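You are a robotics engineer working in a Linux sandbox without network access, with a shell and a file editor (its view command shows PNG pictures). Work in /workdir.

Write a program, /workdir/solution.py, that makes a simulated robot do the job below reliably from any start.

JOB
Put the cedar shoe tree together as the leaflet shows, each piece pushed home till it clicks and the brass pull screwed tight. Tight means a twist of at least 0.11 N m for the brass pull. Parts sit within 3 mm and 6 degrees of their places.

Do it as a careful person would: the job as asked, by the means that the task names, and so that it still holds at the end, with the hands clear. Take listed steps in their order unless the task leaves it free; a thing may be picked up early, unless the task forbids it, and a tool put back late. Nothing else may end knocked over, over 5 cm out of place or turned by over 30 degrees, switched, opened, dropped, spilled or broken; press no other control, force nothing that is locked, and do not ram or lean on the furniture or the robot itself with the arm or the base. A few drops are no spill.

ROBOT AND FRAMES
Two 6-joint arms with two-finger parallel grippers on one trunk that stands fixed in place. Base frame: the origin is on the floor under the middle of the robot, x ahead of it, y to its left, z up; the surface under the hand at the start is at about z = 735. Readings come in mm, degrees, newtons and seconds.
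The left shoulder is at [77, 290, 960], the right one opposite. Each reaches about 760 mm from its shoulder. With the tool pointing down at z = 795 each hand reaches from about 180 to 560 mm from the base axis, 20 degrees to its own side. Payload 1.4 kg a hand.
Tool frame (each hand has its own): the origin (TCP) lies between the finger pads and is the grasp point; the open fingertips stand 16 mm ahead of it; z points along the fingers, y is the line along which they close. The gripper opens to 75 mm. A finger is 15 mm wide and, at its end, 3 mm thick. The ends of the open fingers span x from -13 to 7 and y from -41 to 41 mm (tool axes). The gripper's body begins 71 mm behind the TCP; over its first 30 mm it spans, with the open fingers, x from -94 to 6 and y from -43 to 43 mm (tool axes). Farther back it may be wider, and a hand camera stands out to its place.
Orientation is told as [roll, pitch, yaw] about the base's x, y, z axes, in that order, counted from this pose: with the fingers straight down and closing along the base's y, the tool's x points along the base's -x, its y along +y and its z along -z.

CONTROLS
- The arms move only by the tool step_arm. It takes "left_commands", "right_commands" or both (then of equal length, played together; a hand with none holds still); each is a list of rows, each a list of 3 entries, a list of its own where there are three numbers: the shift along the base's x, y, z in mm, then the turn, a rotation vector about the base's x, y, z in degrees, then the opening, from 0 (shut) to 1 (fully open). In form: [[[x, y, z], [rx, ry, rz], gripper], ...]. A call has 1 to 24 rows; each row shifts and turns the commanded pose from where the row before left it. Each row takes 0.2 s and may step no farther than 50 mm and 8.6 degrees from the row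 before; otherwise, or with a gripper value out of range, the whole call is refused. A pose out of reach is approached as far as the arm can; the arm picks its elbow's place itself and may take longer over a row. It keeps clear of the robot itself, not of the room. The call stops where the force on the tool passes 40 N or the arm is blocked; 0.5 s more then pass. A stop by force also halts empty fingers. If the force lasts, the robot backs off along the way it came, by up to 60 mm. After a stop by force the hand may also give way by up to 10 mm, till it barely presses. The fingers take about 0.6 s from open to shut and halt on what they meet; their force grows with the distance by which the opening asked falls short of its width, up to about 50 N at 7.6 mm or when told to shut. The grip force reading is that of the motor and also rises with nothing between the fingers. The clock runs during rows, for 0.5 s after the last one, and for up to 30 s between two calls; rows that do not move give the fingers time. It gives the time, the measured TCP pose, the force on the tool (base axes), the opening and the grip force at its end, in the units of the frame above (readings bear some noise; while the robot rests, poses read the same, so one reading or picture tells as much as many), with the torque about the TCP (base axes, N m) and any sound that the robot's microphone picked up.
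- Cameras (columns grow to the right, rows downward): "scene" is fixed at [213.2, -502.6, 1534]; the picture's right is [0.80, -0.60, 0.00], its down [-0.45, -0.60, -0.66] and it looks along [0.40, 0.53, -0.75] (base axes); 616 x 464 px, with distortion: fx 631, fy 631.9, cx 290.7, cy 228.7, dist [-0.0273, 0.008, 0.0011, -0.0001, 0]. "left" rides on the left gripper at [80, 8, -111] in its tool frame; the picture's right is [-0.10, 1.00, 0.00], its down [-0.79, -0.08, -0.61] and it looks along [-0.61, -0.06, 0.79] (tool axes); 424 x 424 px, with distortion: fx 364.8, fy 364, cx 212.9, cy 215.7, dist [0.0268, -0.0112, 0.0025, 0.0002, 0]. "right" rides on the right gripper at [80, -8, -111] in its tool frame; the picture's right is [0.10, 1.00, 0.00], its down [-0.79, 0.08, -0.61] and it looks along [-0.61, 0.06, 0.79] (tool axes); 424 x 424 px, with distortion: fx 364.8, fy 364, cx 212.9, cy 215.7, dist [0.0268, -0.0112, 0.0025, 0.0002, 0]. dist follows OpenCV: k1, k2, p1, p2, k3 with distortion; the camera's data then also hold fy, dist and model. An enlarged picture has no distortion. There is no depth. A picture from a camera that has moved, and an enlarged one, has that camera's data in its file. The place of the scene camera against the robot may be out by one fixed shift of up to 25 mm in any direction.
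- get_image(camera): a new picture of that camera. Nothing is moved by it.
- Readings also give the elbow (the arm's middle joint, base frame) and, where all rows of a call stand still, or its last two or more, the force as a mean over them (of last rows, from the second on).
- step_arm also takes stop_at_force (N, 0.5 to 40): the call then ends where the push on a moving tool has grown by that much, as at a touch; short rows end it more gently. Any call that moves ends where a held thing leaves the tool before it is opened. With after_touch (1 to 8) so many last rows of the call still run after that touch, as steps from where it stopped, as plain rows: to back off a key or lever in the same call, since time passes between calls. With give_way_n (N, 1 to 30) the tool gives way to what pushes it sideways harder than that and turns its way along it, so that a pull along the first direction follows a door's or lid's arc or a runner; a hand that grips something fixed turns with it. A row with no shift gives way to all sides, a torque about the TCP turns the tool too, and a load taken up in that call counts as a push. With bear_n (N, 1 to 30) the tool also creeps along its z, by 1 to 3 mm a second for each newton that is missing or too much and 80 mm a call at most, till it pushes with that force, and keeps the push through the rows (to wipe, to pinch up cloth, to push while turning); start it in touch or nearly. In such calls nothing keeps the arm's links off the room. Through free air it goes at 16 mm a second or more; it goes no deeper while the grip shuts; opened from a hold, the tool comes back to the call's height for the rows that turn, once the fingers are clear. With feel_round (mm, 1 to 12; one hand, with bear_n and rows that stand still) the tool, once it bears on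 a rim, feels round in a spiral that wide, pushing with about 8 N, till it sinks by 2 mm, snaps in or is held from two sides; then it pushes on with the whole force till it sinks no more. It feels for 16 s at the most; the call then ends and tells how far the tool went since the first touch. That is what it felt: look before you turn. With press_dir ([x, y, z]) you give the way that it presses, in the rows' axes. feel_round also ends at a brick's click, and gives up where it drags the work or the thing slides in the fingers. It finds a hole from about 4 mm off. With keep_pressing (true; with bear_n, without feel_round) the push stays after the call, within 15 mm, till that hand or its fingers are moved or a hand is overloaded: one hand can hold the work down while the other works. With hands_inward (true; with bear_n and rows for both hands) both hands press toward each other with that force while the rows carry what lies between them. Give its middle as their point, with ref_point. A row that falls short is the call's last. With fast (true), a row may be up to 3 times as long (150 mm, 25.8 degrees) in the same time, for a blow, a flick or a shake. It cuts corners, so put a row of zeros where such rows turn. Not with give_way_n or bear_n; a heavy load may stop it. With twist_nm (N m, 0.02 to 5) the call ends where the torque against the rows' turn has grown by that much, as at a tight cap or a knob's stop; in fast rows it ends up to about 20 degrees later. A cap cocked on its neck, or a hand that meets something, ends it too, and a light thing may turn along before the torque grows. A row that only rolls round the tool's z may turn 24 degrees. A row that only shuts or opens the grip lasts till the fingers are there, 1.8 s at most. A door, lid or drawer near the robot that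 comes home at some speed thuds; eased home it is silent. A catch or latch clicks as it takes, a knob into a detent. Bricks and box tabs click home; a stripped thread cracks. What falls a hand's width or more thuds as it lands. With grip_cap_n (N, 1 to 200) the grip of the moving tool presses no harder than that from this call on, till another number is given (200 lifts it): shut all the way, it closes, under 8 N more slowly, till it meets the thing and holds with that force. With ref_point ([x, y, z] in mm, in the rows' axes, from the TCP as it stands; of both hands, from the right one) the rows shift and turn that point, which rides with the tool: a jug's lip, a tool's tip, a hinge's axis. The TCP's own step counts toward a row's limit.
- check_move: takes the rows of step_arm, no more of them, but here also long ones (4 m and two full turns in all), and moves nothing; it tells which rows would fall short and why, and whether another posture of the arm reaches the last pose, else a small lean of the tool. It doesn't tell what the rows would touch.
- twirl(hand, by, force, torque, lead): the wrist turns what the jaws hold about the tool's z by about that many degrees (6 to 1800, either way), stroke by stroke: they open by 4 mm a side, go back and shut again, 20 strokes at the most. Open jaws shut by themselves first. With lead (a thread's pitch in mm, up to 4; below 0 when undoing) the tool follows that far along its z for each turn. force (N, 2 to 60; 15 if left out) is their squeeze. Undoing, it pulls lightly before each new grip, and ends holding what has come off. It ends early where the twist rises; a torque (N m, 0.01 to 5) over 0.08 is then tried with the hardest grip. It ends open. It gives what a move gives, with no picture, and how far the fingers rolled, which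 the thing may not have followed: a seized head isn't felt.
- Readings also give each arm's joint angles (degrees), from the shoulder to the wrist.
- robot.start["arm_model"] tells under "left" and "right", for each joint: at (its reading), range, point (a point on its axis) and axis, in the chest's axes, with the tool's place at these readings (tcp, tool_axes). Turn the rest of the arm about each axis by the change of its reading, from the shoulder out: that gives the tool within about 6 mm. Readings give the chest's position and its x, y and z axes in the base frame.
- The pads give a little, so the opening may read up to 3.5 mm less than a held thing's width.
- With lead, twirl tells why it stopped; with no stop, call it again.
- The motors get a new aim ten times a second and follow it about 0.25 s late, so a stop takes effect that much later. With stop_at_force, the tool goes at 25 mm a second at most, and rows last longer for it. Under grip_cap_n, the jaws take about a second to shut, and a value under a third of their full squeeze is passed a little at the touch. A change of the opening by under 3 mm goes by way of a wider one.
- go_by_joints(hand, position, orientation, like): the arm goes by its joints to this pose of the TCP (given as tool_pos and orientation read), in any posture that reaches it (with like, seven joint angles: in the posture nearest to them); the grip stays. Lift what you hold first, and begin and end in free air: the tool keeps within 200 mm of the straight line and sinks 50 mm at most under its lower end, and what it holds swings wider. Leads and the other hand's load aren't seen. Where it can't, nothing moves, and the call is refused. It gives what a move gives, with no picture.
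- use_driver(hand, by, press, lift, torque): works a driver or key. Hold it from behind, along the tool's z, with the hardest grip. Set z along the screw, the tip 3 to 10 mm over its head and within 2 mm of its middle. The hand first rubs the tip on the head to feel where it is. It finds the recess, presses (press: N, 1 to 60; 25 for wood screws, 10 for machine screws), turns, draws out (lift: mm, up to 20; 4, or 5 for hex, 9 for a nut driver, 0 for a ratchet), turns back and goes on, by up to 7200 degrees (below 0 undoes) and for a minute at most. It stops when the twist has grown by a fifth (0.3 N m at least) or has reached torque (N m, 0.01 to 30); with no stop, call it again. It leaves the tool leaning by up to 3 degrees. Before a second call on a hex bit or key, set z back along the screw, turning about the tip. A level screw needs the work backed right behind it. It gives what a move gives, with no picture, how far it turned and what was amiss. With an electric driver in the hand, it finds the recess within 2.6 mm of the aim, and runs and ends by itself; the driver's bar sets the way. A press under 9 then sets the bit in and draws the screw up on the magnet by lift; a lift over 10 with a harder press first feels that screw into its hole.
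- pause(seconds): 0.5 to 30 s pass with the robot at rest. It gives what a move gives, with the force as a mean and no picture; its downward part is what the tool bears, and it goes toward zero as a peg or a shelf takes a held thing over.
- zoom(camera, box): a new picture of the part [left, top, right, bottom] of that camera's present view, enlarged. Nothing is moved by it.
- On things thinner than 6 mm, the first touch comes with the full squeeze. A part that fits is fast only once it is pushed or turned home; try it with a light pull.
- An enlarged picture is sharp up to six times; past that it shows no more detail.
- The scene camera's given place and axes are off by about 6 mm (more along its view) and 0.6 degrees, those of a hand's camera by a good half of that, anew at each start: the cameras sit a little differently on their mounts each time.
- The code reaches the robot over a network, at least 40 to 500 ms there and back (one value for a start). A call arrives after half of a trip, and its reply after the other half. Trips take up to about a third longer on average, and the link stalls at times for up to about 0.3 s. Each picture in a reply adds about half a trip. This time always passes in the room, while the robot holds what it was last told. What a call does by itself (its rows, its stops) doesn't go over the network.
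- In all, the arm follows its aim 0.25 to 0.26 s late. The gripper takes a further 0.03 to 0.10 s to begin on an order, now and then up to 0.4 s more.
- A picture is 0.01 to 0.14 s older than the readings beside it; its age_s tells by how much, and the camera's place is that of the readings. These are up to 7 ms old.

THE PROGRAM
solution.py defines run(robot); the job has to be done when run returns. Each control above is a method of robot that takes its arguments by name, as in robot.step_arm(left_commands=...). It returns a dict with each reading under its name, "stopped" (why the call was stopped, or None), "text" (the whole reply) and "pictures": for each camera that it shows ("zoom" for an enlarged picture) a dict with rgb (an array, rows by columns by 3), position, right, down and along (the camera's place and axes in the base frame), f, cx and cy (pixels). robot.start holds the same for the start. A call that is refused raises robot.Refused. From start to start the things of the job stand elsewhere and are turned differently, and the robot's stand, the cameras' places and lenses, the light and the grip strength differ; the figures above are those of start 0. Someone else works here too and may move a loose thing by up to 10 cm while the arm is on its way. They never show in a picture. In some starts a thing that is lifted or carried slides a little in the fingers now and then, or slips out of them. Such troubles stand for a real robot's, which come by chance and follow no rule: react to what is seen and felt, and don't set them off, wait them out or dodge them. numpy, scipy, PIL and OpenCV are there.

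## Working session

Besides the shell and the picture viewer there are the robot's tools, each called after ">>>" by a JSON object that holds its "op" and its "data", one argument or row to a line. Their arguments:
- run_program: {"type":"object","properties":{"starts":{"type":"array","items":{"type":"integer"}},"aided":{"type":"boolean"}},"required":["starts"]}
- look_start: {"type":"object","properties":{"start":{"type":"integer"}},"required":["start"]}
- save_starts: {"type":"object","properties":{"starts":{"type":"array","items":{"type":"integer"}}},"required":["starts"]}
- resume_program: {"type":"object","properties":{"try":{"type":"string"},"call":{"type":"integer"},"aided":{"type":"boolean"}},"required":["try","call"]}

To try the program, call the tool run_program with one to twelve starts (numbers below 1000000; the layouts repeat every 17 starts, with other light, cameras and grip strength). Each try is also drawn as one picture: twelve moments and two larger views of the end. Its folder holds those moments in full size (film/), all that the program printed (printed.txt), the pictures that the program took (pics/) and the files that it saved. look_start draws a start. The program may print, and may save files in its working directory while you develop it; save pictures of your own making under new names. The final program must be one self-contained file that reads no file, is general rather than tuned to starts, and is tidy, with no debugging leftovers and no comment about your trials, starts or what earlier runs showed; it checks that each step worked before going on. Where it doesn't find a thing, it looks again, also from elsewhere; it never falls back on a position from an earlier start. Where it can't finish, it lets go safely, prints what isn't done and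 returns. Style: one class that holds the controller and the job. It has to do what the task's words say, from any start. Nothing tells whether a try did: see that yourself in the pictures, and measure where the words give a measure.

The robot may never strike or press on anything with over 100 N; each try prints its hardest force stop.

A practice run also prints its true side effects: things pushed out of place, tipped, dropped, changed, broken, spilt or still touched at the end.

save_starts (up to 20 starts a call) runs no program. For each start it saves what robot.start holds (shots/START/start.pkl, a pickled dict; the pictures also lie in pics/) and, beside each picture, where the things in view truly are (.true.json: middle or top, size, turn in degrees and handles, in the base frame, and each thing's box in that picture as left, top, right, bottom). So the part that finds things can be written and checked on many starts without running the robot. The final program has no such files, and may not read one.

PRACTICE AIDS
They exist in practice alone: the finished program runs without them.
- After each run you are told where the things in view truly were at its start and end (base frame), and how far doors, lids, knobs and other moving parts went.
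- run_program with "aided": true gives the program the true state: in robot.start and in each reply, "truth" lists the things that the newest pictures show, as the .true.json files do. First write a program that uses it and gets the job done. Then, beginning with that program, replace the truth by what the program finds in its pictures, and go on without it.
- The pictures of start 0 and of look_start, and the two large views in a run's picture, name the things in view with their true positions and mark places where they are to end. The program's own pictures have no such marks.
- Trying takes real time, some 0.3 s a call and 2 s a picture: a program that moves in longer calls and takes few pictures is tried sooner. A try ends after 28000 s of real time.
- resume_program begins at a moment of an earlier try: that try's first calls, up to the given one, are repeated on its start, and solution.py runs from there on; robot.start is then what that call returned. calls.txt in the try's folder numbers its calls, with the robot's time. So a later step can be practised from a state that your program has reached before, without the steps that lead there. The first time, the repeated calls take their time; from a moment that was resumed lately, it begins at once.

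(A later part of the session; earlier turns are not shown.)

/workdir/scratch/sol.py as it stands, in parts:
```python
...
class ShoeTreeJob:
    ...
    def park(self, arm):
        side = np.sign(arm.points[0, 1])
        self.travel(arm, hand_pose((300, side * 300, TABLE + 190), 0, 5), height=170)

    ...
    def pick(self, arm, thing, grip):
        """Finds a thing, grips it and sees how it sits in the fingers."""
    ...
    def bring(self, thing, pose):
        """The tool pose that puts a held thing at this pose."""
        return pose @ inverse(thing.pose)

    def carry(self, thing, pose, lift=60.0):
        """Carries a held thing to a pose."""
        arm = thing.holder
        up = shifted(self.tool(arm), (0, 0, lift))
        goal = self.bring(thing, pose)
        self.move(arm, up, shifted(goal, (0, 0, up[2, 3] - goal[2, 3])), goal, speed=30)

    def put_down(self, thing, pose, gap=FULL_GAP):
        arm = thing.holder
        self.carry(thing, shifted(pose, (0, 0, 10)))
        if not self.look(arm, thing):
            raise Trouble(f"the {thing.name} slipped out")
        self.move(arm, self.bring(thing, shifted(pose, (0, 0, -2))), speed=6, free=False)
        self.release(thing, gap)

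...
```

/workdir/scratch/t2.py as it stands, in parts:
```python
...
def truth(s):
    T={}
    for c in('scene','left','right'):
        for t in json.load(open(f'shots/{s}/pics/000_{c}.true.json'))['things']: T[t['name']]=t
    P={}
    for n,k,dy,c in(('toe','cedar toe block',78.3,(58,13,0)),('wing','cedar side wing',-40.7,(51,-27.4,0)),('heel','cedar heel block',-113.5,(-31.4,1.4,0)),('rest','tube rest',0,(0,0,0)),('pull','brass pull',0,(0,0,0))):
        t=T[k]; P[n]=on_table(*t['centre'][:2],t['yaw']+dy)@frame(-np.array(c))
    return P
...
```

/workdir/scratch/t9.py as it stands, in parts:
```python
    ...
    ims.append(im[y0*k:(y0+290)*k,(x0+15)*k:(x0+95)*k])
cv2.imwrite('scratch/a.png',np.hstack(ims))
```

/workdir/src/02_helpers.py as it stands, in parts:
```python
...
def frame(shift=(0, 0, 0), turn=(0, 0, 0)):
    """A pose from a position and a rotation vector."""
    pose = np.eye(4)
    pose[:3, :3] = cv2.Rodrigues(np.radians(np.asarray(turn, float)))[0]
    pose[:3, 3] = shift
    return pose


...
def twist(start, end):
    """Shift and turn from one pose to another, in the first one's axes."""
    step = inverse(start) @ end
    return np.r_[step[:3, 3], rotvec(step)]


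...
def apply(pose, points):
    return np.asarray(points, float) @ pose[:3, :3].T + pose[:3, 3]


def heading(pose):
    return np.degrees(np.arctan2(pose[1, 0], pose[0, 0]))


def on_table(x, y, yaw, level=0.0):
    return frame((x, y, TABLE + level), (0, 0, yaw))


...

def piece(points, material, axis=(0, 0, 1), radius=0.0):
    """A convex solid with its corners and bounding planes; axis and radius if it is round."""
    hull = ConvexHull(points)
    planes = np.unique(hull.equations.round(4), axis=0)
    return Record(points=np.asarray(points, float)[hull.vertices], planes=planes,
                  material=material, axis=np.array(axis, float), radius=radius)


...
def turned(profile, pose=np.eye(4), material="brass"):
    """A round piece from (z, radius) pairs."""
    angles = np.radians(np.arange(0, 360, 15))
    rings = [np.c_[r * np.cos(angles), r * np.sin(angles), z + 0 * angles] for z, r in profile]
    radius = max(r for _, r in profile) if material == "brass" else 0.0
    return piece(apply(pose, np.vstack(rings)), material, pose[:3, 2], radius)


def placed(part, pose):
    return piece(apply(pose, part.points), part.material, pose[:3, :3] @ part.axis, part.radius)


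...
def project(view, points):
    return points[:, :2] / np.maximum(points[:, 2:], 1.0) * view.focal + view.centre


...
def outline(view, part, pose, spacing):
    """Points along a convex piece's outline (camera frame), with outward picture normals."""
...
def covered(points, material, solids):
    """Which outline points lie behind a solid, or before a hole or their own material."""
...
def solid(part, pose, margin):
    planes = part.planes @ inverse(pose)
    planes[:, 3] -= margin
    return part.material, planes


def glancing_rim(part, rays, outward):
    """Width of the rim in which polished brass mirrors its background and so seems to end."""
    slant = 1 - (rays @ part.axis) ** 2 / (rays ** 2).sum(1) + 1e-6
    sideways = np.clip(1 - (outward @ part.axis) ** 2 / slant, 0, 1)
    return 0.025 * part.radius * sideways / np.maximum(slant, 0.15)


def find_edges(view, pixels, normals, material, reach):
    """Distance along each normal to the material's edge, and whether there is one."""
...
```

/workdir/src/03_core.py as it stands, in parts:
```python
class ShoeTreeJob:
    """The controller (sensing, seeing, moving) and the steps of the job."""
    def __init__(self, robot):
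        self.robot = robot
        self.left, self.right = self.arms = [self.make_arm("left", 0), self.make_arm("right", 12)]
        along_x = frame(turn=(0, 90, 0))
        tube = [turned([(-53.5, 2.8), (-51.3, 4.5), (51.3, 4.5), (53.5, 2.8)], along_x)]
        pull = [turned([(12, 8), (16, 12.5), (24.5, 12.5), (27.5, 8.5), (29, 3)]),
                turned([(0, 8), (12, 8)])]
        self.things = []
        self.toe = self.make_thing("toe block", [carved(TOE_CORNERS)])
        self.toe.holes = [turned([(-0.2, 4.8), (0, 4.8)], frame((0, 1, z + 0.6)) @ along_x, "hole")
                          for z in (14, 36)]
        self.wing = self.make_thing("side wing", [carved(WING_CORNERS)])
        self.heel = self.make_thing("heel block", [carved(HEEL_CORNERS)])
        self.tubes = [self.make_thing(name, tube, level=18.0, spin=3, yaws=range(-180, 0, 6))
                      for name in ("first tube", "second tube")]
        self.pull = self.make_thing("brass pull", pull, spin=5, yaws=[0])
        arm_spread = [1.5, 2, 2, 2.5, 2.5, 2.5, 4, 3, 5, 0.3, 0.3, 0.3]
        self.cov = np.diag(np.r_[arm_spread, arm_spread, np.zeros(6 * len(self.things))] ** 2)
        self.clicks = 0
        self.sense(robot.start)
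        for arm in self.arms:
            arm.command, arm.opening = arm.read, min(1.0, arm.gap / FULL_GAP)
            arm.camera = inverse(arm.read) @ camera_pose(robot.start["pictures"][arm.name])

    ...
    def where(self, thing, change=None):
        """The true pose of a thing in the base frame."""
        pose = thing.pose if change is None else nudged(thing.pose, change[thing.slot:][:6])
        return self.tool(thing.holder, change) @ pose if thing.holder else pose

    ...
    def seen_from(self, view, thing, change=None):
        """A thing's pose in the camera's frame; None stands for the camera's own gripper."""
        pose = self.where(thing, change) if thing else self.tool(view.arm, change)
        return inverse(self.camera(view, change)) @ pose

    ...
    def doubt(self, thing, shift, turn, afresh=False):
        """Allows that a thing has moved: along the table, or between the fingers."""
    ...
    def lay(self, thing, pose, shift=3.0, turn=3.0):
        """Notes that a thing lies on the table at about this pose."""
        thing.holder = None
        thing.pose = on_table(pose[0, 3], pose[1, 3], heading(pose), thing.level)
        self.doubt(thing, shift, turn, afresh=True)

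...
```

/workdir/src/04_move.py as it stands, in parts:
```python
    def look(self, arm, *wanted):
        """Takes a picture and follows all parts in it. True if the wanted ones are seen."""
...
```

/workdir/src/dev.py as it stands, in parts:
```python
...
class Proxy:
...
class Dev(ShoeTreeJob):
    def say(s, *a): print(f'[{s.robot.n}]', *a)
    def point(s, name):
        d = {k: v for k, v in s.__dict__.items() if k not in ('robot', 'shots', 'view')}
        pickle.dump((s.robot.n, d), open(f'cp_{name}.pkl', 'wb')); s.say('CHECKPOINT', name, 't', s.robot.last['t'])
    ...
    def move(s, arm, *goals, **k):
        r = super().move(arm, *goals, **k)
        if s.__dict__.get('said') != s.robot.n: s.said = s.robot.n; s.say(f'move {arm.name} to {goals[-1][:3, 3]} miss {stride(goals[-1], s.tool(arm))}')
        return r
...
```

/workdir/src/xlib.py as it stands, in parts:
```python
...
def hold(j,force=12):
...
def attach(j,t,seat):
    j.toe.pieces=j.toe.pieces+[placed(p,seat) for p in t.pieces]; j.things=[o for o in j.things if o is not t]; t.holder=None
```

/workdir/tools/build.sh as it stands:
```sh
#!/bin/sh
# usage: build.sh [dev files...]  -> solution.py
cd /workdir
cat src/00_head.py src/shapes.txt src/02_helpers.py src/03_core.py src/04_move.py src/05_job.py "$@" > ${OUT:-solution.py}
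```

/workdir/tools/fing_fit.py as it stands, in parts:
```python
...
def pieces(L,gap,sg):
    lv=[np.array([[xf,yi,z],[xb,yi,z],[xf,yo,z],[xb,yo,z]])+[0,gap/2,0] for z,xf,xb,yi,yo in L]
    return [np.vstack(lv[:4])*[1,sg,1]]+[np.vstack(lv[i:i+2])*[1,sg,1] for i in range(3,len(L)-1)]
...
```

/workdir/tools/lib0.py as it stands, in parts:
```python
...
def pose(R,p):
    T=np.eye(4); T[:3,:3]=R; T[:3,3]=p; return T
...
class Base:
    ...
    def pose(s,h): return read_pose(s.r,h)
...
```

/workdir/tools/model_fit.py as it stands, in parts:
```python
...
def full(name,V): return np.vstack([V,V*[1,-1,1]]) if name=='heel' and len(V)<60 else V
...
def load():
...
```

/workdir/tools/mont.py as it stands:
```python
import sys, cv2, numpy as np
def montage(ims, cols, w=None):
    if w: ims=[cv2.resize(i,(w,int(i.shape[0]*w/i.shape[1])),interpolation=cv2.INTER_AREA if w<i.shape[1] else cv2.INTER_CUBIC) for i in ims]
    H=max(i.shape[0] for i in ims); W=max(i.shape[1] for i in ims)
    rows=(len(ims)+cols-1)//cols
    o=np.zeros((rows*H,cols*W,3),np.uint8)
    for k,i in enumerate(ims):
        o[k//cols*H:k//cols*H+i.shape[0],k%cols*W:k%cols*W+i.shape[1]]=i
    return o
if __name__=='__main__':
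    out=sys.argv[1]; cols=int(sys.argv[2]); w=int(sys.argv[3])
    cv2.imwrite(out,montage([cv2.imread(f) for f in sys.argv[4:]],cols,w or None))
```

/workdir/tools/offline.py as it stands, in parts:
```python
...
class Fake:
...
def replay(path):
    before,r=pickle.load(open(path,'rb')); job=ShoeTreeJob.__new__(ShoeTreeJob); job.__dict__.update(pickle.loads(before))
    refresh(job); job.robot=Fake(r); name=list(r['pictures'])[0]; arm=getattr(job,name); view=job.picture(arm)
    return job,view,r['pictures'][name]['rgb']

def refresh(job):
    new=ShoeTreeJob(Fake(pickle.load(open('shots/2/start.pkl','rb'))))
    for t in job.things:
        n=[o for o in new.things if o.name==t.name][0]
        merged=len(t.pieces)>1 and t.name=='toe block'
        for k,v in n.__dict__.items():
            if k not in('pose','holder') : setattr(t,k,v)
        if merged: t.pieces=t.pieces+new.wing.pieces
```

View /workdir/runs/018_start2/film.png

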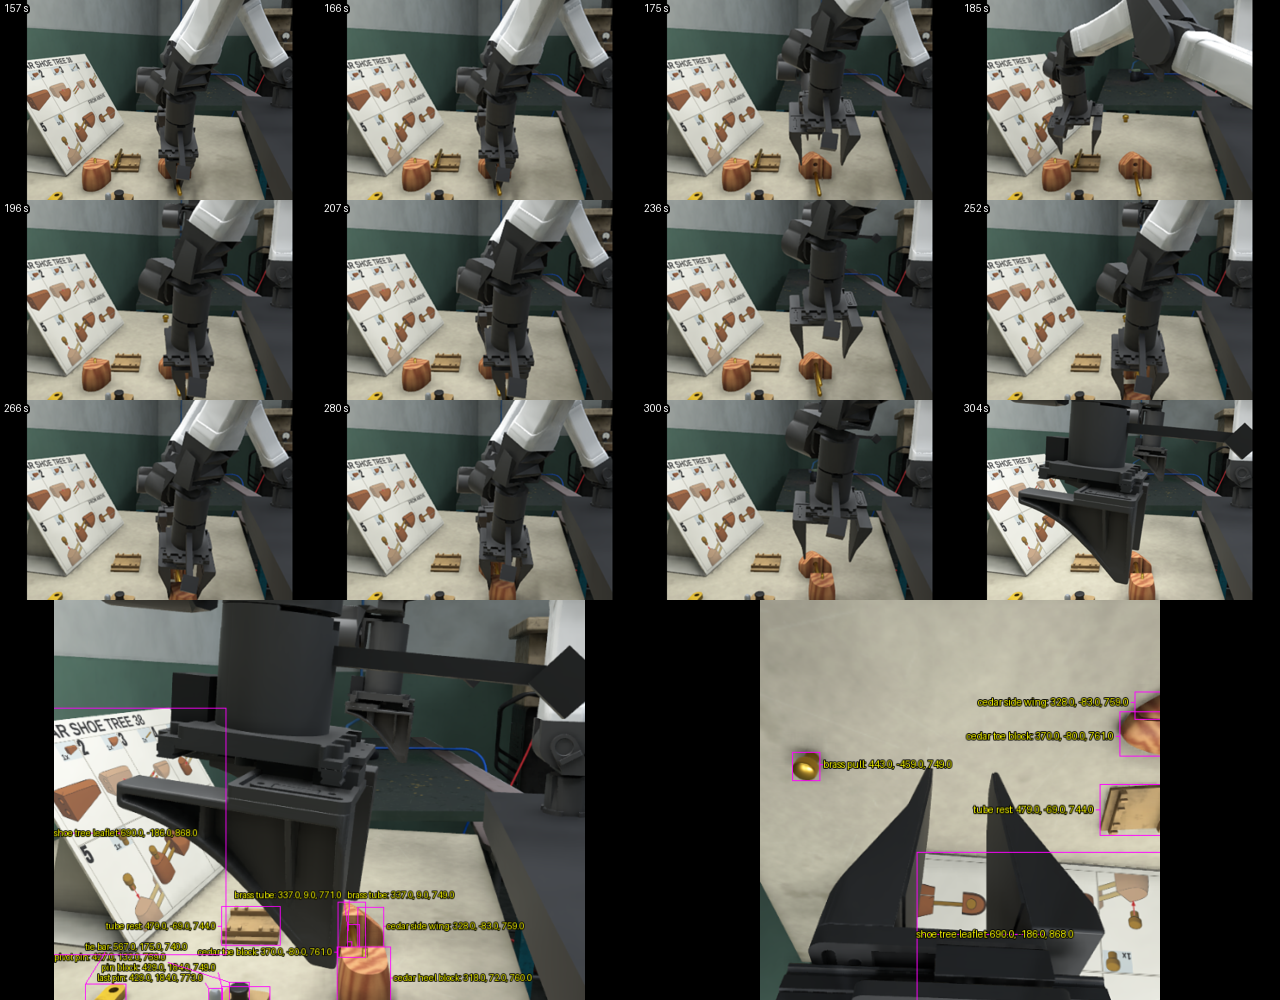

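```bash
cd /workdir; cat > scratch/t10.py <<'E'
__import__('sys').path.insert(0,'tools'); __import__('sys').path.insert(0,'scratch')
from t2 import *
ims=[]; names={}
for s in range(17):
    T={}
    for c in('scene','left','right'):
        for t in json.load(open(f'shots/{s}/pics/000_{c}.true.json'))['things']: T[(t['name'],tuple(t.get('centre',t.get('top'))))]=t
    im=np.full((330,560,3),255,np.uint8); k=.55
    P=lambda p:(int((480-p[1])*k),int((760-p[0])*k))
    for v in range(200,800,100): cv2.line(im,P((v,-600)),P((v,600)),(220,220,220))
    for v in range(-500,500,100): cv2.line(im,P((0,v)),P((900,v)),(220,220,220) if v else (150,150,150))
    for (n,_),t in T.items():
        c=t['centre']; sz=t['size']; names.setdefault(n,[]).append(c[2]+sz[2]/2-735)
        if 'cedar' in n: continue
        pts=apply(on_table(c[0],c[1],t['yaw']),[[a*sz[0]/2,b*sz[1]/2,0] for a,b in((1,1),(1,-1),(-1,-1),(-1,1))])
        col=(0,160,200) if 'brass' in n else (0,150,0) if 'rest' in n else (200,0,0) if 'leaflet' in n else (0,0,255) if c[2]+sz[2]/2-735>35 else (120,120,120)
        cv2.polylines(im,[np.array([P(p) for p in pts])],True,col,2 if 'pull' in n else 1)
    G=truth(s)
    for n in 'toe','wing','heel':
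        pts=apply(G[n],getattr(job,n).pieces[0].points); cv2.fillPoly(im,[cv2.convexHull(np.array([P(p) for p in pts]))],(60,100,180))
        cv2.line(im,P(G[n][:3,3]),P(apply(G[n],[40,0,0])),(0,0,0))
    cv2.putText(im,str(s),(5,320),0,.8,(0,0,0),2); cv2.rectangle(im,(0,0),(559,329),(0,0,0)); ims.append(im)
ims.append(ims[0]*0)
cv2.imwrite('scratch/a.png',np.vstack([np.hstack(ims[i:i+3]) for i in range(0,18,3)]))
for n,v in names.items(): print(n,len(v),max(v))
E
python3 scratch/t10.py | tail -40
```

```text
[0, 40, 120, 30, 90, 0] [ 304.7 -300.1  723.4] [-0.2  0.  -1. ] -0.02260069494307398
[0, 60, 60, 80, 90, 0] [ 427.1 -300.2  810.6] [-0.3  0.  -0.9] -0.022542914536706357
[0, 70, 40, 88, 90, 0] [ 462.5 -300.2  807.9] [-0.3  0.  -1. ] -0.022557985687887916
[0, 80, 20, 88, 90, 0] [ 514.5 -300.2  790.5] [-0.1  0.  -1. ] -0.022607330152382515
[0, 40, 120, 30, 90, 50] [ 320.2 -266.3  720.6] [-0.2  0.  -1. ] -50.45365878313016
[-30, 40, 120, 30, 90, 0] [ 271.8 -422.5  723.4] [-0.2  0.1 -1. ] -30.022600694943073
cedar toe block 17 85.0
cedar side wing 17 36.5
brass tube 34 71.5
cedar heel block 17 54.5
brass pull 17 28.5
tube rest 17 18.0
pivot pin 30 44.0
last pin 15 72.0
pin block 17 28.0
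knurled nut 13 18.0
tie bar 17 10.0
height ring 14 12.0
shoe tree leaflet 2 265.5
clamp arm 1 26.5
```

View /workdir/scratch/a.png

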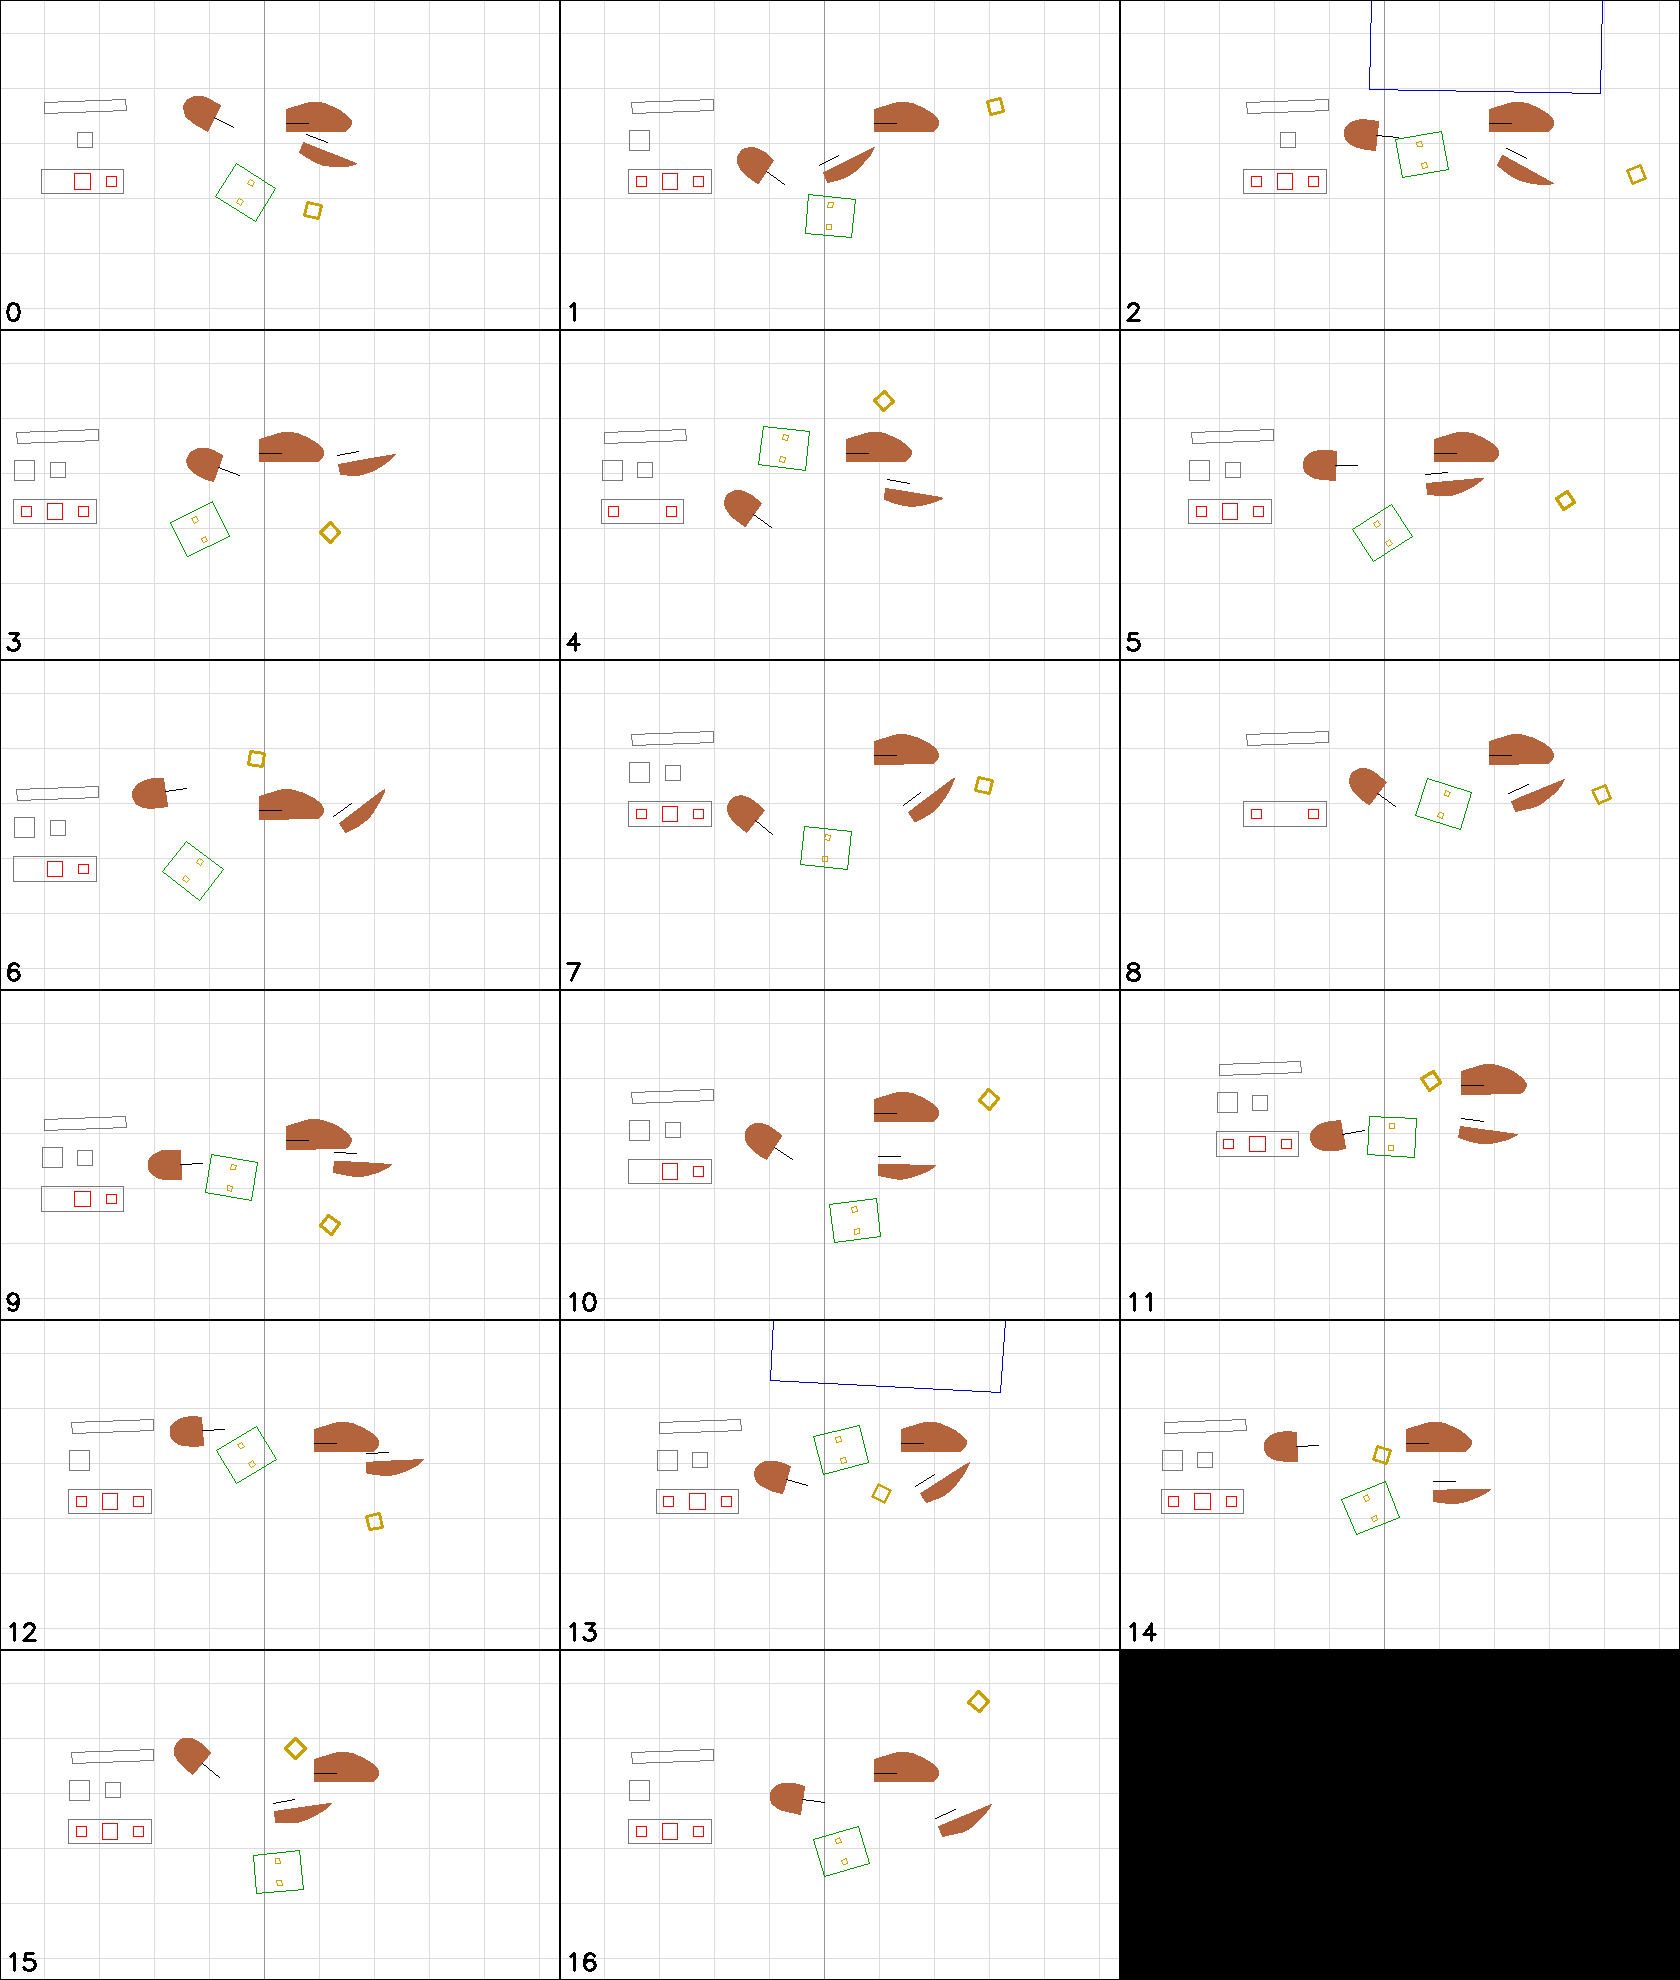

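```bash
cd /workdir; python3 tools/mont.py scratch/b.png 3 560 shots/4/pics/000_scene.png shots/6/pics/000_scene.png shots/11/pics/000_scene.png shots/15/pics/000_scene.png shots/16/pics/000_scene.png shots/1/pics/000_scene.png
cat > src/x10.py <<'E'
RESUME='/workdir/runs/018_start2/cp_end.pkl'
RELAY=Record(tip=(2, 0, 9), yaws=[0], leans=(30, 35), turns=(-20,0,20), clearance=45, gap=50, width=25, force=35)
UPRIGHT=Record(tip=(0, 0, 8), yaws=[0], leans=[0], turns=(-20,0,20), clearance=45, gap=50, width=25, force=35)
def experiment(j):
    R,L=j.right,j.left
    seat=frame((-68,-2.2,0))
    j.heel.pieces=j.heel.pieces+[turned([(50,3),(60.5,3),(62,1.8)],frame((-22,0,0)))]
    attach(j,j.heel,seat)
    t=j.pull; j.say(heading(t.pose))
    j.pick(R,t,RELAY); j.point('relay')
    j.put_down(t,on_table(410,40,45),50); j.park(R); j.point('relayed')
    j.lay(t,on_table(*t.pose[:2,3],0))
    j.pick(L,t,UPRIGHT); j.point('pull')
    stud=lambda z,yaw=0: frame(apply(j.where(j.toe)@seat,(-22,0,z)),(0,0,yaw))
    j.carry(t,stud(85,-30),lift=90); j.look(L,t,j.toe); j.say(twist(stud(62,-30),j.where(t)))
    hold(j); j.doubt(j.toe,1.5,1.5)
    j.move(L,j.bring(t,stud(68,-30)),speed=10,corrections=2); j.look(L,t,j.toe); j.say(twist(stud(62,-30),j.where(t))); j.point('over')
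    im=j.robot.zoom(camera='left',box=[140,120,290,270])['pictures']['zoom']['rgb']; cv2.imwrite(f'o{j.robot.n:03d}.jpg',im[...,::-1])
E
tools/build.sh src/dev.py src/xlib.py src/x10.py
```

```text
(no output)
```

>>> {"op": "resume_program", "data": {
  "try": "018_start2",
  "call": 215,
  "aided": true
}}

```text
start 2: the program ran to its end; ended at 393 s after 62 calls; force stops 0; side effects: none; picture: runs/019_start2/film.png
truly, at the start (base frame, mm): cedar toe block middle [549.0, -249.0, 761.0], turned -168.0 degrees; cedar side wing middle [442.0, -255.0, 759.0], turned -78.0 degrees; brass tube middle [459.0, -73.0, 753.0], turned -170.0 degrees; brass tube middle [498.0, -65.0, 753.0], turned -170.0 degrees; cedar heel block middle [518.0, 44.0, 760.0], turned 18.0 degrees; brass pull middle [443.0, -459.0, 749.0], turned -68.0 degrees; pivot pin middle [430.0, 128.0, 759.0], turned 180.0 degrees; last pin middle [430.0, 180.0, 773.0], turned 180.0 degrees; pin block middle [430.0, 180.0, 749.0], turned -90.0 degrees; pivot pin middle [430.0, 232.0, 759.0], turned 180.0 degrees; tube rest middle [479.0, -69.0, 744.0], turned -80.0 degrees; knurled nut middle [505.0, 175.0, 744.0], turned 180.0 degrees; tie bar middle [567.0, 175.0, 740.0], turned -88.0 degrees; shoe tree leaflet middle [690.0, -186.0, 868.0], turned -91.0 degrees
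truly, at the end (base frame, mm): cedar toe block middle [370.0, -80.0, 761.0], turned -5.0 degrees; cedar side wing middle [328.0, -83.0, 759.0], turned -9.0 degrees; brass tube middle [337.0, 9.0, 749.0], turned -166.0 degrees; brass tube middle [337.0, 9.0, 771.0], turned 14.0 degrees; cedar heel block middle [318.0, 72.0, 760.0], turned -160.0 degrees; brass pull middle [423.0, 31.0, 749.0], turned -2.0 degrees; pivot pin middle [427.0, 132.0, 759.0], turned 178.0 degrees; tube rest middle [479.0, -69.0, 744.0], turned -80.0 degrees; last pin middle [429.0, 184.0, 773.0], turned 178.0 degrees; pin block middle [429.0, 184.0, 749.0], turned -93.0 degrees; tie bar middle [567.0, 175.0, 740.0], turned -88.0 degrees; shoe tree leaflet middle [690.0, -186.0, 868.0], turned -91.0 degrees
.8  0. ] 
[261] track left brass pull: False q=[0.59, 0.52] shown=0.58 n=68  
[261] detect left brass pull: False  
[262] move left to [298.6 300.  940.9] miss [-1.1  0.2 -0.7  0.1  0.2 -0.2]
[263] move right to [ 342.2 -221.3  984.9] miss [-0.1  0.8 -0.2  0.1 -0.1  0.2]
[264] track right toe block: True q=[0.87] shown=0.18 n=134 [-0.5 -0.3  0.1 -0.   0.   0.1] vs truth [-9.6 11.9  0. ] 
[265] move left to [318.4 157.9 986.8] miss [-1.4  0.5 -0.1  0.1  0.2  0. ]
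[266] track left toe block: True q=[0.91] shown=0.45 n=270 [-4.7 -0.5 -1.6 -0.2  0.4  0.2] vs truth [-9.7 12.1  0. ] 
[266] detect left brass pull: True (array([411.9,  40.6, 735. ]), 0) 
[267] move left to [388.5  49.1 854. ] miss [ 1.6 -0.  -0.4 -0.3  0.  -0. ]
[268] track left toe block: True q=[0.9] shown=0.17 n=173 [ 3.2 -2.6  0.6  0.1 -0.1 -0.1] vs truth [-9.9 12.3  0. ] 
[268] track left brass pull: False q=[0.59, 0.55] shown=0.59 n=66  
[268] detect left brass pull: False  
[269] move left to [298.6 300.  940.9] miss [-0.6 -1.   0.6  0.   0.1  0.2]
[270] move right to [ 342.2 -221.3  984.9] miss [ 0.  -0.5  0.6  0.1  0.  -0.1]
[271] track right toe block: True q=[0.87] shown=0.18 n=132 [ 1.1  0.4 -0.1 -0.1 -0.  -0.1] vs truth [-9.7 12.1  0. ] 
[272] move left to [318.4 157.9 986.8] miss [ 1.6  0.4 -0.7  0.1 -0.   0.1]
[273] track left toe block: True q=[0.89] shown=0.46 n=271 [-3.4  1.7 -0.6  0.1  0.2  0.2] vs truth [-9.8 12.3  0. ] 
[273] detect left brass pull: True (array([412. ,  40.7, 735. ]), 0) 
[274] move left to [388.5  49.2 854. ] miss [ 0.4  0.4  0.4 -0.5 -0.5 -0.3]
[275] track left toe block: True q=[0.94] shown=0.23 n=229 [ 2.4 -1.4  0.6 -0.1 -0.2 -0.3] vs truth [-9.9 12.2  0. ] 
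[275] track left brass pull: True q=[0.66, 0.59] shown=0.59 n=64 [-0.6  0.1 -0.3 -0.   0.   0. ] 
[276] move left to [411.6  40.9 804. ] miss [-1.2  0.1  0.4 -0.   0.2 -0.2]
[277] track left toe block: True q=[0.93] shown=0.12 n=125 [ 0.6  1.3 -1.6  0.  -0.1  0.1] vs truth [-9.9 12.3  0. ] 
[277] track left brass pull: False q=[0.54, 0.52] shown=0.59 n=69  
[277] detect left brass pull: False  
Traceback (most recent call last):
  File "solution.py", line 954, in run
    try: experiment(job)
         ~~~~~~~~~~^^^^^
  File "solution.py", line 1008, in experiment
    j.pick(L,t,UPRIGHT); j.point('pull')
    ~~~~~~^^^^^^^^^^^^^
  File "solution.py", line 839, in pick
    raise Trouble(f"the {thing.name} could not be gripped")
RuntimeError: the brass pull could not be gripped
[277] CHECKPOINT end t 393.1
```

View /workdir/scratch/b.png

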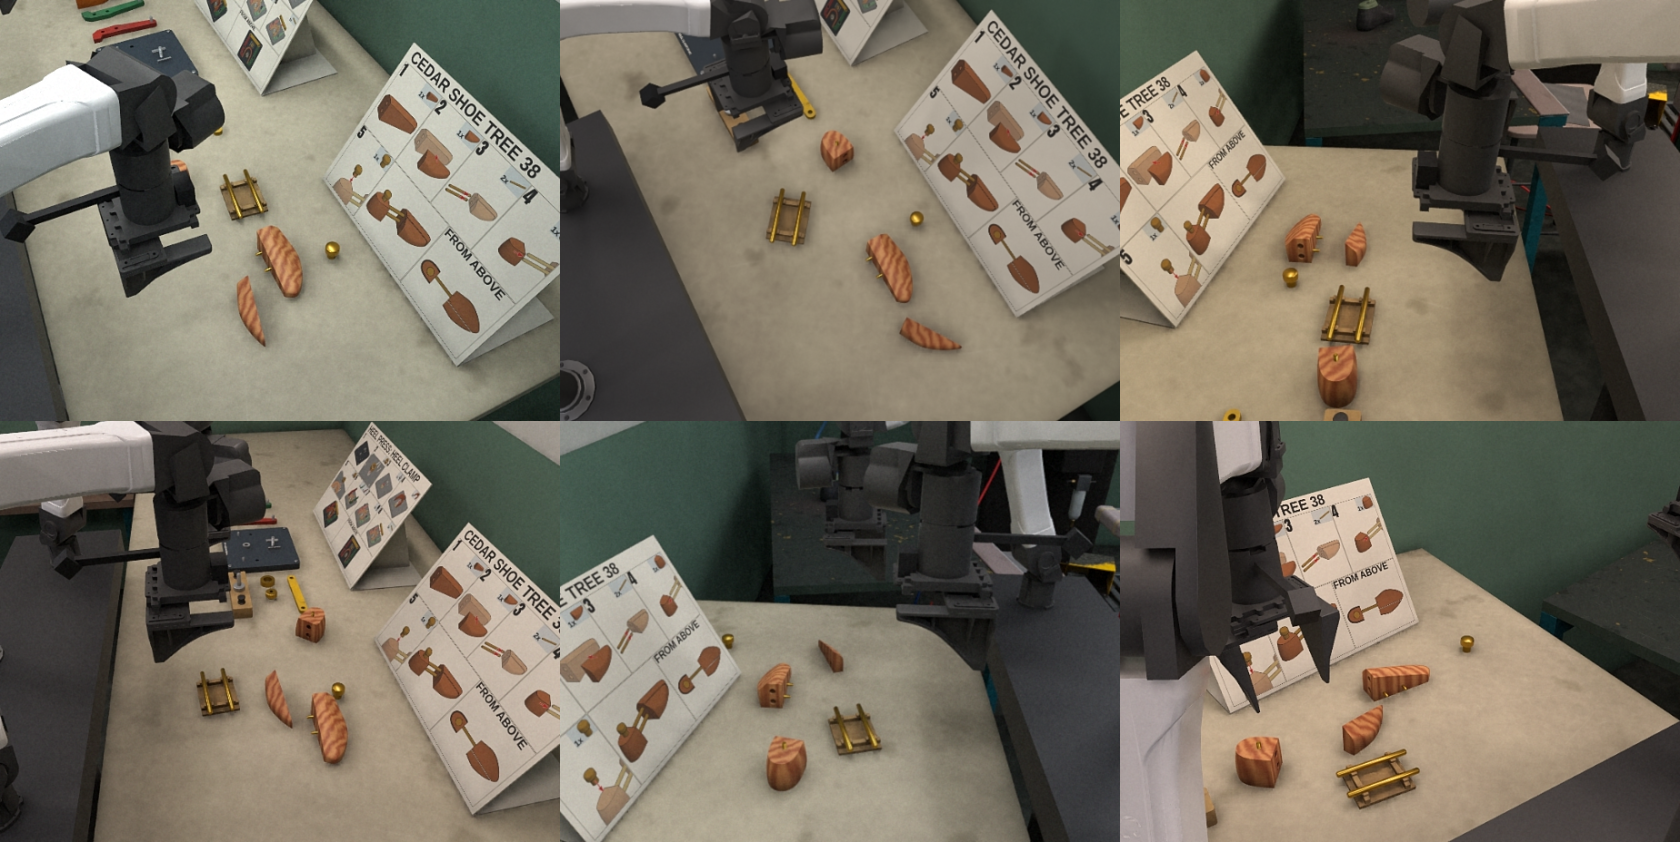

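```bash
cd /workdir; grep -E "pull|gap" runs/019_start2/printed.txt | head -30; cat > scratch/t11.py <<'E'
__import__('sys').path.insert(0,'tools')
from offline import *
import offline; offline.refresh=lambda j:None
ims=[]; name=sys.argv[1]
for f in sys.argv[2:]:
    job,view,rgb=replay(f); arm=view.arm; job.picture=lambda a:view
    t=eval('job.'+name)
    if name=='pull': t.pieces=ShoeTreeJob(Fake(pickle.load(open('shots/2/start.pkl','rb')))).pull.pieces
    of=ShoeTreeJob.fit
    def fit(s,v,o,p,*a):
        r=of(s,v,o,p,*a)
        if o is t and r.count>12: print('   ',round(r.quality,2),round(r.shown,2),r.count, twist(a[0],r.pose) if r.quality else '')
        return r
    ShoeTreeJob.fit=fit; print(f)
    job.look(arm,t); ShoeTreeJob.fit=of
    if t.pose is None: continue
    S=job.seen_from(view,t); allp=np.vstack([project(view,apply(S,p.points)) for p in t.pieces]); c=(allp.min(0)+allp.max(0))/2; h=int(np.ptp(allp,axis=0).max()/2+10)
    k=max(1,int(250/h))
    im=cv2.resize(np.ascontiguousarray(((rgb/255)**.7*255).astype(np.uint8)[...,::-1]),None,fx=k,fy=k,interpolation=cv2.INTER_CUBIC)
    P=lambda p:tuple(np.round((p+.5)*k-.5).astype(int).tolist())
    for part in t.pieces:
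        pts,n=outline(view,part,S,2); keep=~covered(pts,part.material,[solid(o,S,.3) for o in t.pieces if o is not part]); pts,n=pts[keep],n[keep]; px=project(view,pts)
        off,found=find_edges(view,px,n,part.material,4)
        for p,nn,o,fd in zip(px,n,off,found):
            if abs(p).max()<1000:
                cv2.circle(im,P(p),1,(0,255,0),-1)
                if fd: cv2.circle(im,P(p+nn*o),1,(255,0,255),-1)
    x,y=(np.clip(c,h,424-h)).astype(int)
    ims.append(cv2.resize(im[max(y-h,0)*k:(y+h)*k,max(x-h,0)*k:(x+h)*k],(500,500)))
while len(ims)%3: ims.append(ims[0]*0)
cv2.imwrite('scratch/a.png',np.vstack([np.hstack(ims[i:i+3]) for i in range(0,len(ims),3)]))
E
ls runs/019_start2/v*.pkl | head -12
```

```text
[217] track right brass pull: True q=[0.99] shown=0.70 n=71 [ 0.9 -0.1 -0.9 -0.   0.   0.1] 
[219] track right brass pull: True q=[0.94] shown=0.69 n=79 [ 0.8  0.1 -1.   0.  -0.1 -0.1] 
[224] gap right 0 -> 23.5 force 35.5
[225] track right brass pull held: True q=[0.96] shown=0.49 n=55 [-0.1 -0.  -0.5 -0.1 -0.6 -0. ] 
[228] track right brass pull held: True q=[0.92] shown=0.50 n=57 [ 0.3  0.  -0.1  0.  -0.6 -0. ] 
[230] gap right 50 -> 49.4 force 0.2
[233] track right brass pull: True q=[0.96] shown=0.69 n=72 [ 1.1 -2.2  1.8  0.  -0.3 -0.3] 
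[236] track left brass pull: False q=[0.59, 0.55] shown=0.59 n=66  
[236] detect left brass pull: False  
[241] detect left brass pull: True (array([410.6,  41.6, 735. ]), 0) 
[243] track left brass pull: True q=[0.61, 0.55] shown=0.60 n=65 [-0.4  0.1 -0.2 -0.   0.  -0. ] 
[245] track left brass pull: False q=[0.57, 0.47] shown=0.57 n=67  
[245] detect left brass pull: False  
[250] detect left brass pull: True (array([411.3,  40.9, 735. ]), 0) 
[252] track left brass pull: False q=[0.57, 0.53] shown=0.59 n=65  
[252] detect left brass pull: False  
[257] detect left brass pull: True (array([411.6,  40.4, 735. ]), 0) 
[259] track left brass pull: True q=[0.63, 0.52] shown=0.59 n=66 [-0.4  0.1 -0.2 -0.   0.   0. ] 
[261] track left brass pull: False q=[0.59, 0.52] shown=0.58 n=68  
[261] detect left brass pull: False  
[266] detect left brass pull: True (array([411.9,  40.6, 735. ]), 0) 
[268] track left brass pull: False q=[0.59, 0.55] shown=0.59 n=66  
[268] detect left brass pull: False  
[273] detect left brass pull: True (array([412. ,  40.7, 735. ]), 0) 
[275] track left brass pull: True q=[0.66, 0.59] shown=0.59 n=64 [-0.6  0.1 -0.3 -0.   0.   0. ] 
[277] track left brass pull: False q=[0.54, 0.52] shown=0.59 n=69  
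[277] detect left brass pull: False  
    j.pick(L,t,UPRIGHT); j.point('pull')
RuntimeError: the brass pull could not be gripped
runs/019_start2/v217.pkl
runs/019_start2/v219.pkl
runs/019_start2/v225.pkl
runs/019_start2/v228.pkl
runs/019_start2/v233.pkl
runs/019_start2/v236.pkl
runs/019_start2/v239.pkl
runs/019_start2/v241.pkl
runs/019_start2/v243.pkl
runs/019_start2/v245.pkl
runs/019_start2/v248.pkl
runs/019_start2/v250.pkl
```

```bash
cd /workdir; cat > /tmp/fix.py <<'E'
s=open('scratch/t11.py').read()
s=s.replace("    job.look(arm,t); ShoeTreeJob.fit=of\n    if t.pose is None: continue\n","    job.look(arm,t); ShoeTreeJob.fit=of\n    if t.pose is None: continue\n")
open('scratch/t11.py','w').write(s)
E
R=runs/019_start2; python3 scratch/t11.py pull $R/v217.pkl $R/v219.pkl $R/v225.pkl $R/v236.pkl $R/v243.pkl $R/v245.pkl
```

```text
runs/019_start2/v217.pkl
    0.99 0.7 71 [ 0.9 -0.1 -0.9 -0.   0.   0.1]
runs/019_start2/v219.pkl
    0.94 0.69 79 [ 0.8  0.1 -1.   0.  -0.1 -0.1]
runs/019_start2/v225.pkl
    0.96 0.49 55 [-0.1 -0.  -0.5 -0.1 -0.6 -0. ]
runs/019_start2/v236.pkl
    0.59 0.59 66 [-4.5  0.5  1.6  0.1  0.1 -0.1]
    0.55 0.59 66 [-5.4  0.9  3.4 -0.1 -0.3 -0.1]
    0.53 0.59 67 [-1.9  1.   4.6 -0.3 -0.5  0. ]
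runs/019_start2/v243.pkl
    0.61 0.6 65 [-0.4  0.1 -0.2 -0.  -0.  -0. ]
    0.55 0.6 65 [-0.8  0.   0.2  0.  -0.  -0. ]
runs/019_start2/v245.pkl
    0.57 0.57 67 [-0.4  0.1 -0.3  0.  -0.   0.1]
    0.47 0.57 67 [-0.8  0.1  0.2  0.  -0.  -0. ]
    0.47 0.57 67 [-0.   0.2  0.2  0.  -0.  -0. ]
```

View /workdir/scratch/a.png

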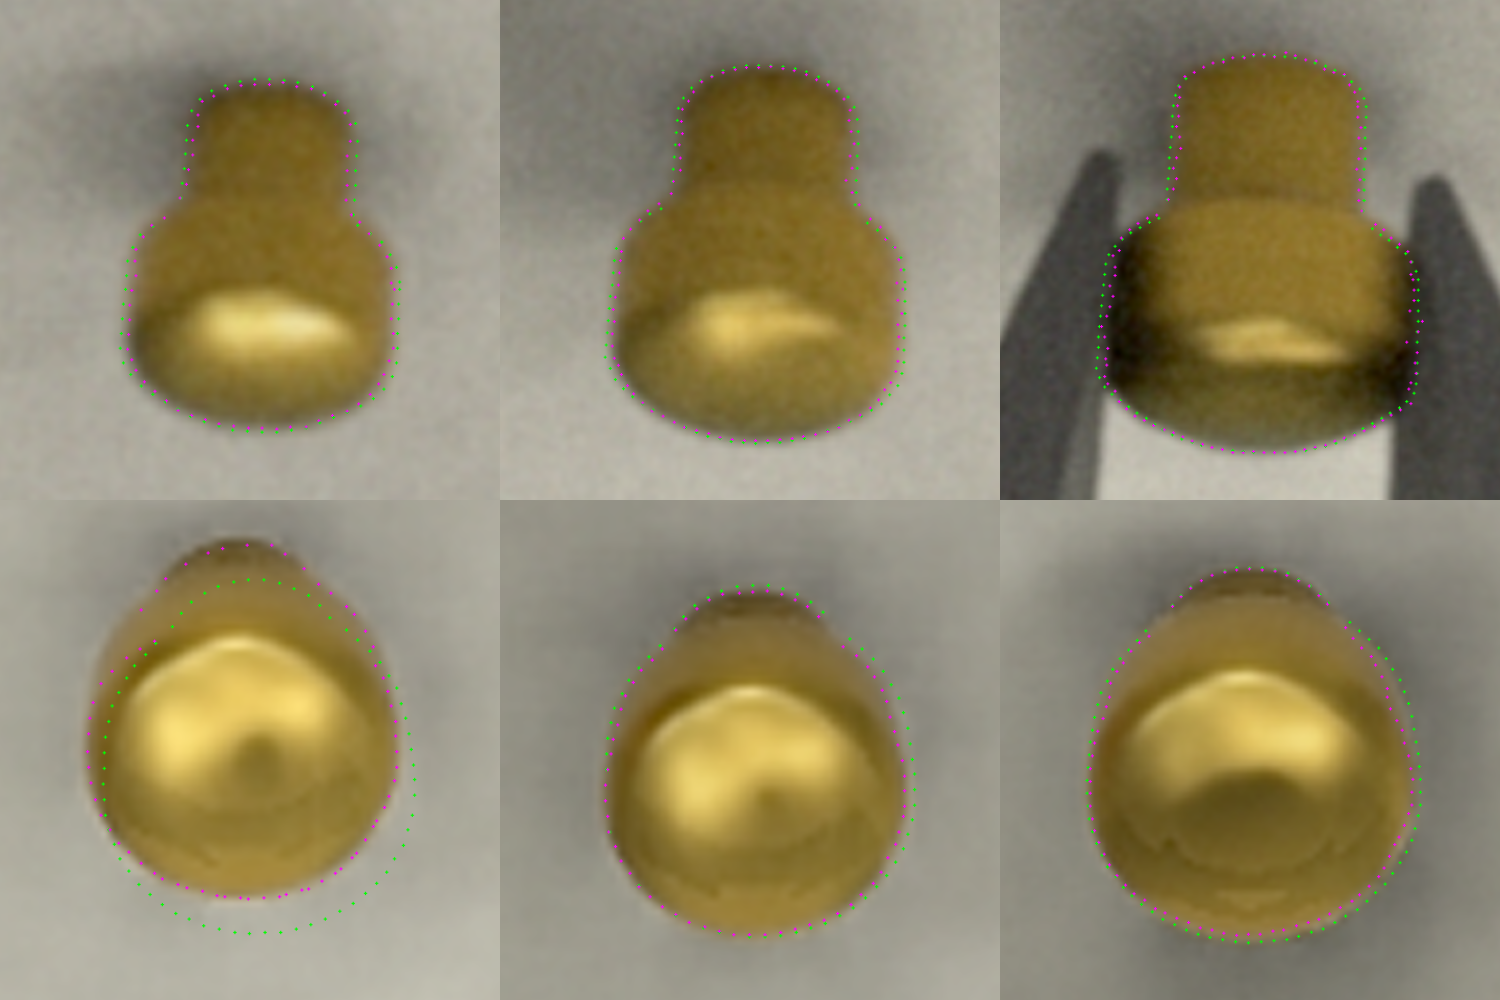

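```bash
cd /workdir; python3 - <<'E'
p='src/02_helpers.py'; s=open(p).read()
s=s.replace('''def piece(points, material, axis=(0, 0, 1), radius=0.0):
    """A convex solid with its corners and bounding planes; axis and radius if it is round."""''','''def piece(points, material, axis=(0, 0, 1)):
    """A convex solid with its corners, its bounding planes and, if it is round, its axis."""''')
s=s.replace("axis=np.array(axis, float), radius=radius)","axis=np.array(axis, float))")
s=s.replace('''    radius = max(r for _, r in profile) if material == "brass" else 0.0
    return piece(apply(pose, np.vstack(rings)), material, pose[:3, 2], radius)''','''    return piece(apply(pose, np.vstack(rings)), material, pose[:3, 2])''')
s=s.replace("pose[:3, :3] @ part.axis, part.radius)","pose[:3, :3] @ part.axis)")
s=s.replace("return 0.025 * part.radius * sideways / np.maximum(slant, 0.15)",'return 0.11 * (part.material == "brass") * sideways / np.maximum(slant, 0.15)')
open(p,'w').write(s)
p='src/03_core.py'; s=open(p).read()
s=s.replace("""turned([(12, 8), (16, 12.5), (24.5, 12.5), (27.5, 8.5), (29, 3)]),
                turned([(0, 8), (12, 8)])]""","""turned([(12, 7.7), (16, 12.3), (24.3, 12.3), (27.3, 8.5), (28.7, 3)]),
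                turned([(0, 7.7), (12, 7.7)])]""")
open(p,'w').write(s)
E
R=runs/019_start2; python3 scratch/t11.py pull $R/v217.pkl $R/v219.pkl $R/v225.pkl $R/v236.pkl $R/v243.pkl $R/v245.pkl; grep CHECK runs/019_start2/printed.txt
cat > src/x10.py <<'E'
RESUME='/workdir/runs/019_start2/cp_relayed.pkl'
UPRIGHT=Record(tip=(0, 0, 8), yaws=[0], leans=[0], turns=(-20,0,20), clearance=45, gap=50, width=24, force=35)
def experiment(j):
    R,L=j.right,j.left
    seat=frame((-68,-2.2,0))
    t=j.pull; t.pieces=ShoeTreeJob(Proxy(type('R', (), dict(start=pickle.load(open('/workdir/shots/2/start.pkl', 'rb')), Refused=None)))).pull.pieces
    j.lay(t,on_table(*t.pose[:2,3],0))
    j.pick(L,t,UPRIGHT); j.point('pull')
    stud=lambda z,yaw=0: frame(apply(j.where(j.toe)@seat,(-22,0,z)),(0,0,yaw))
    j.carry(t,stud(85,-30),lift=90); j.look(L,t,j.toe); j.say(twist(stud(62,-30),j.where(t)))
    hold(j); j.doubt(j.toe,1.5,1.5)
    j.move(L,j.bring(t,stud(68,-30)),speed=10,corrections=2); j.look(L,t,j.toe); j.say(twist(stud(62,-30),j.where(t))); j.point('over')
    im=j.robot.zoom(camera='left',box=[140,120,290,270])['pictures']['zoom']['rgb']; cv2.imwrite(f'o{j.robot.n:03d}.jpg',im[...,::-1])
E
tools/build.sh src/dev.py src/xlib.py src/x10.py
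```

```text
runs/019_start2/v217.pkl
    0.96 0.71 71 [ 0.5  0.  -0.6  0.  -0.   0. ]
runs/019_start2/v219.pkl
    0.94 0.69 77 [ 0.1  0.3 -0.6 -0.  -0.  -0. ]
runs/019_start2/v225.pkl
    0.99 0.52 57 [-0.6 -0.1 -0.2 -0.2 -0.5 -0. ]
runs/019_start2/v236.pkl
    1.0 0.6 65 [-4.6  0.6  1.8  0.1  0.2 -0.2]
runs/019_start2/v243.pkl
    1.0 0.59 63 [-0.3 -0.3 -0.3 -0.   0.  -0. ]
runs/019_start2/v245.pkl
    0.96 0.58 67 [-0.2 -0.3 -0.4  0.   0.   0. ]
[225] CHECKPOINT relay t 316.4
[234] CHECKPOINT relayed t 332.8
[277] CHECKPOINT end t 393.1
```

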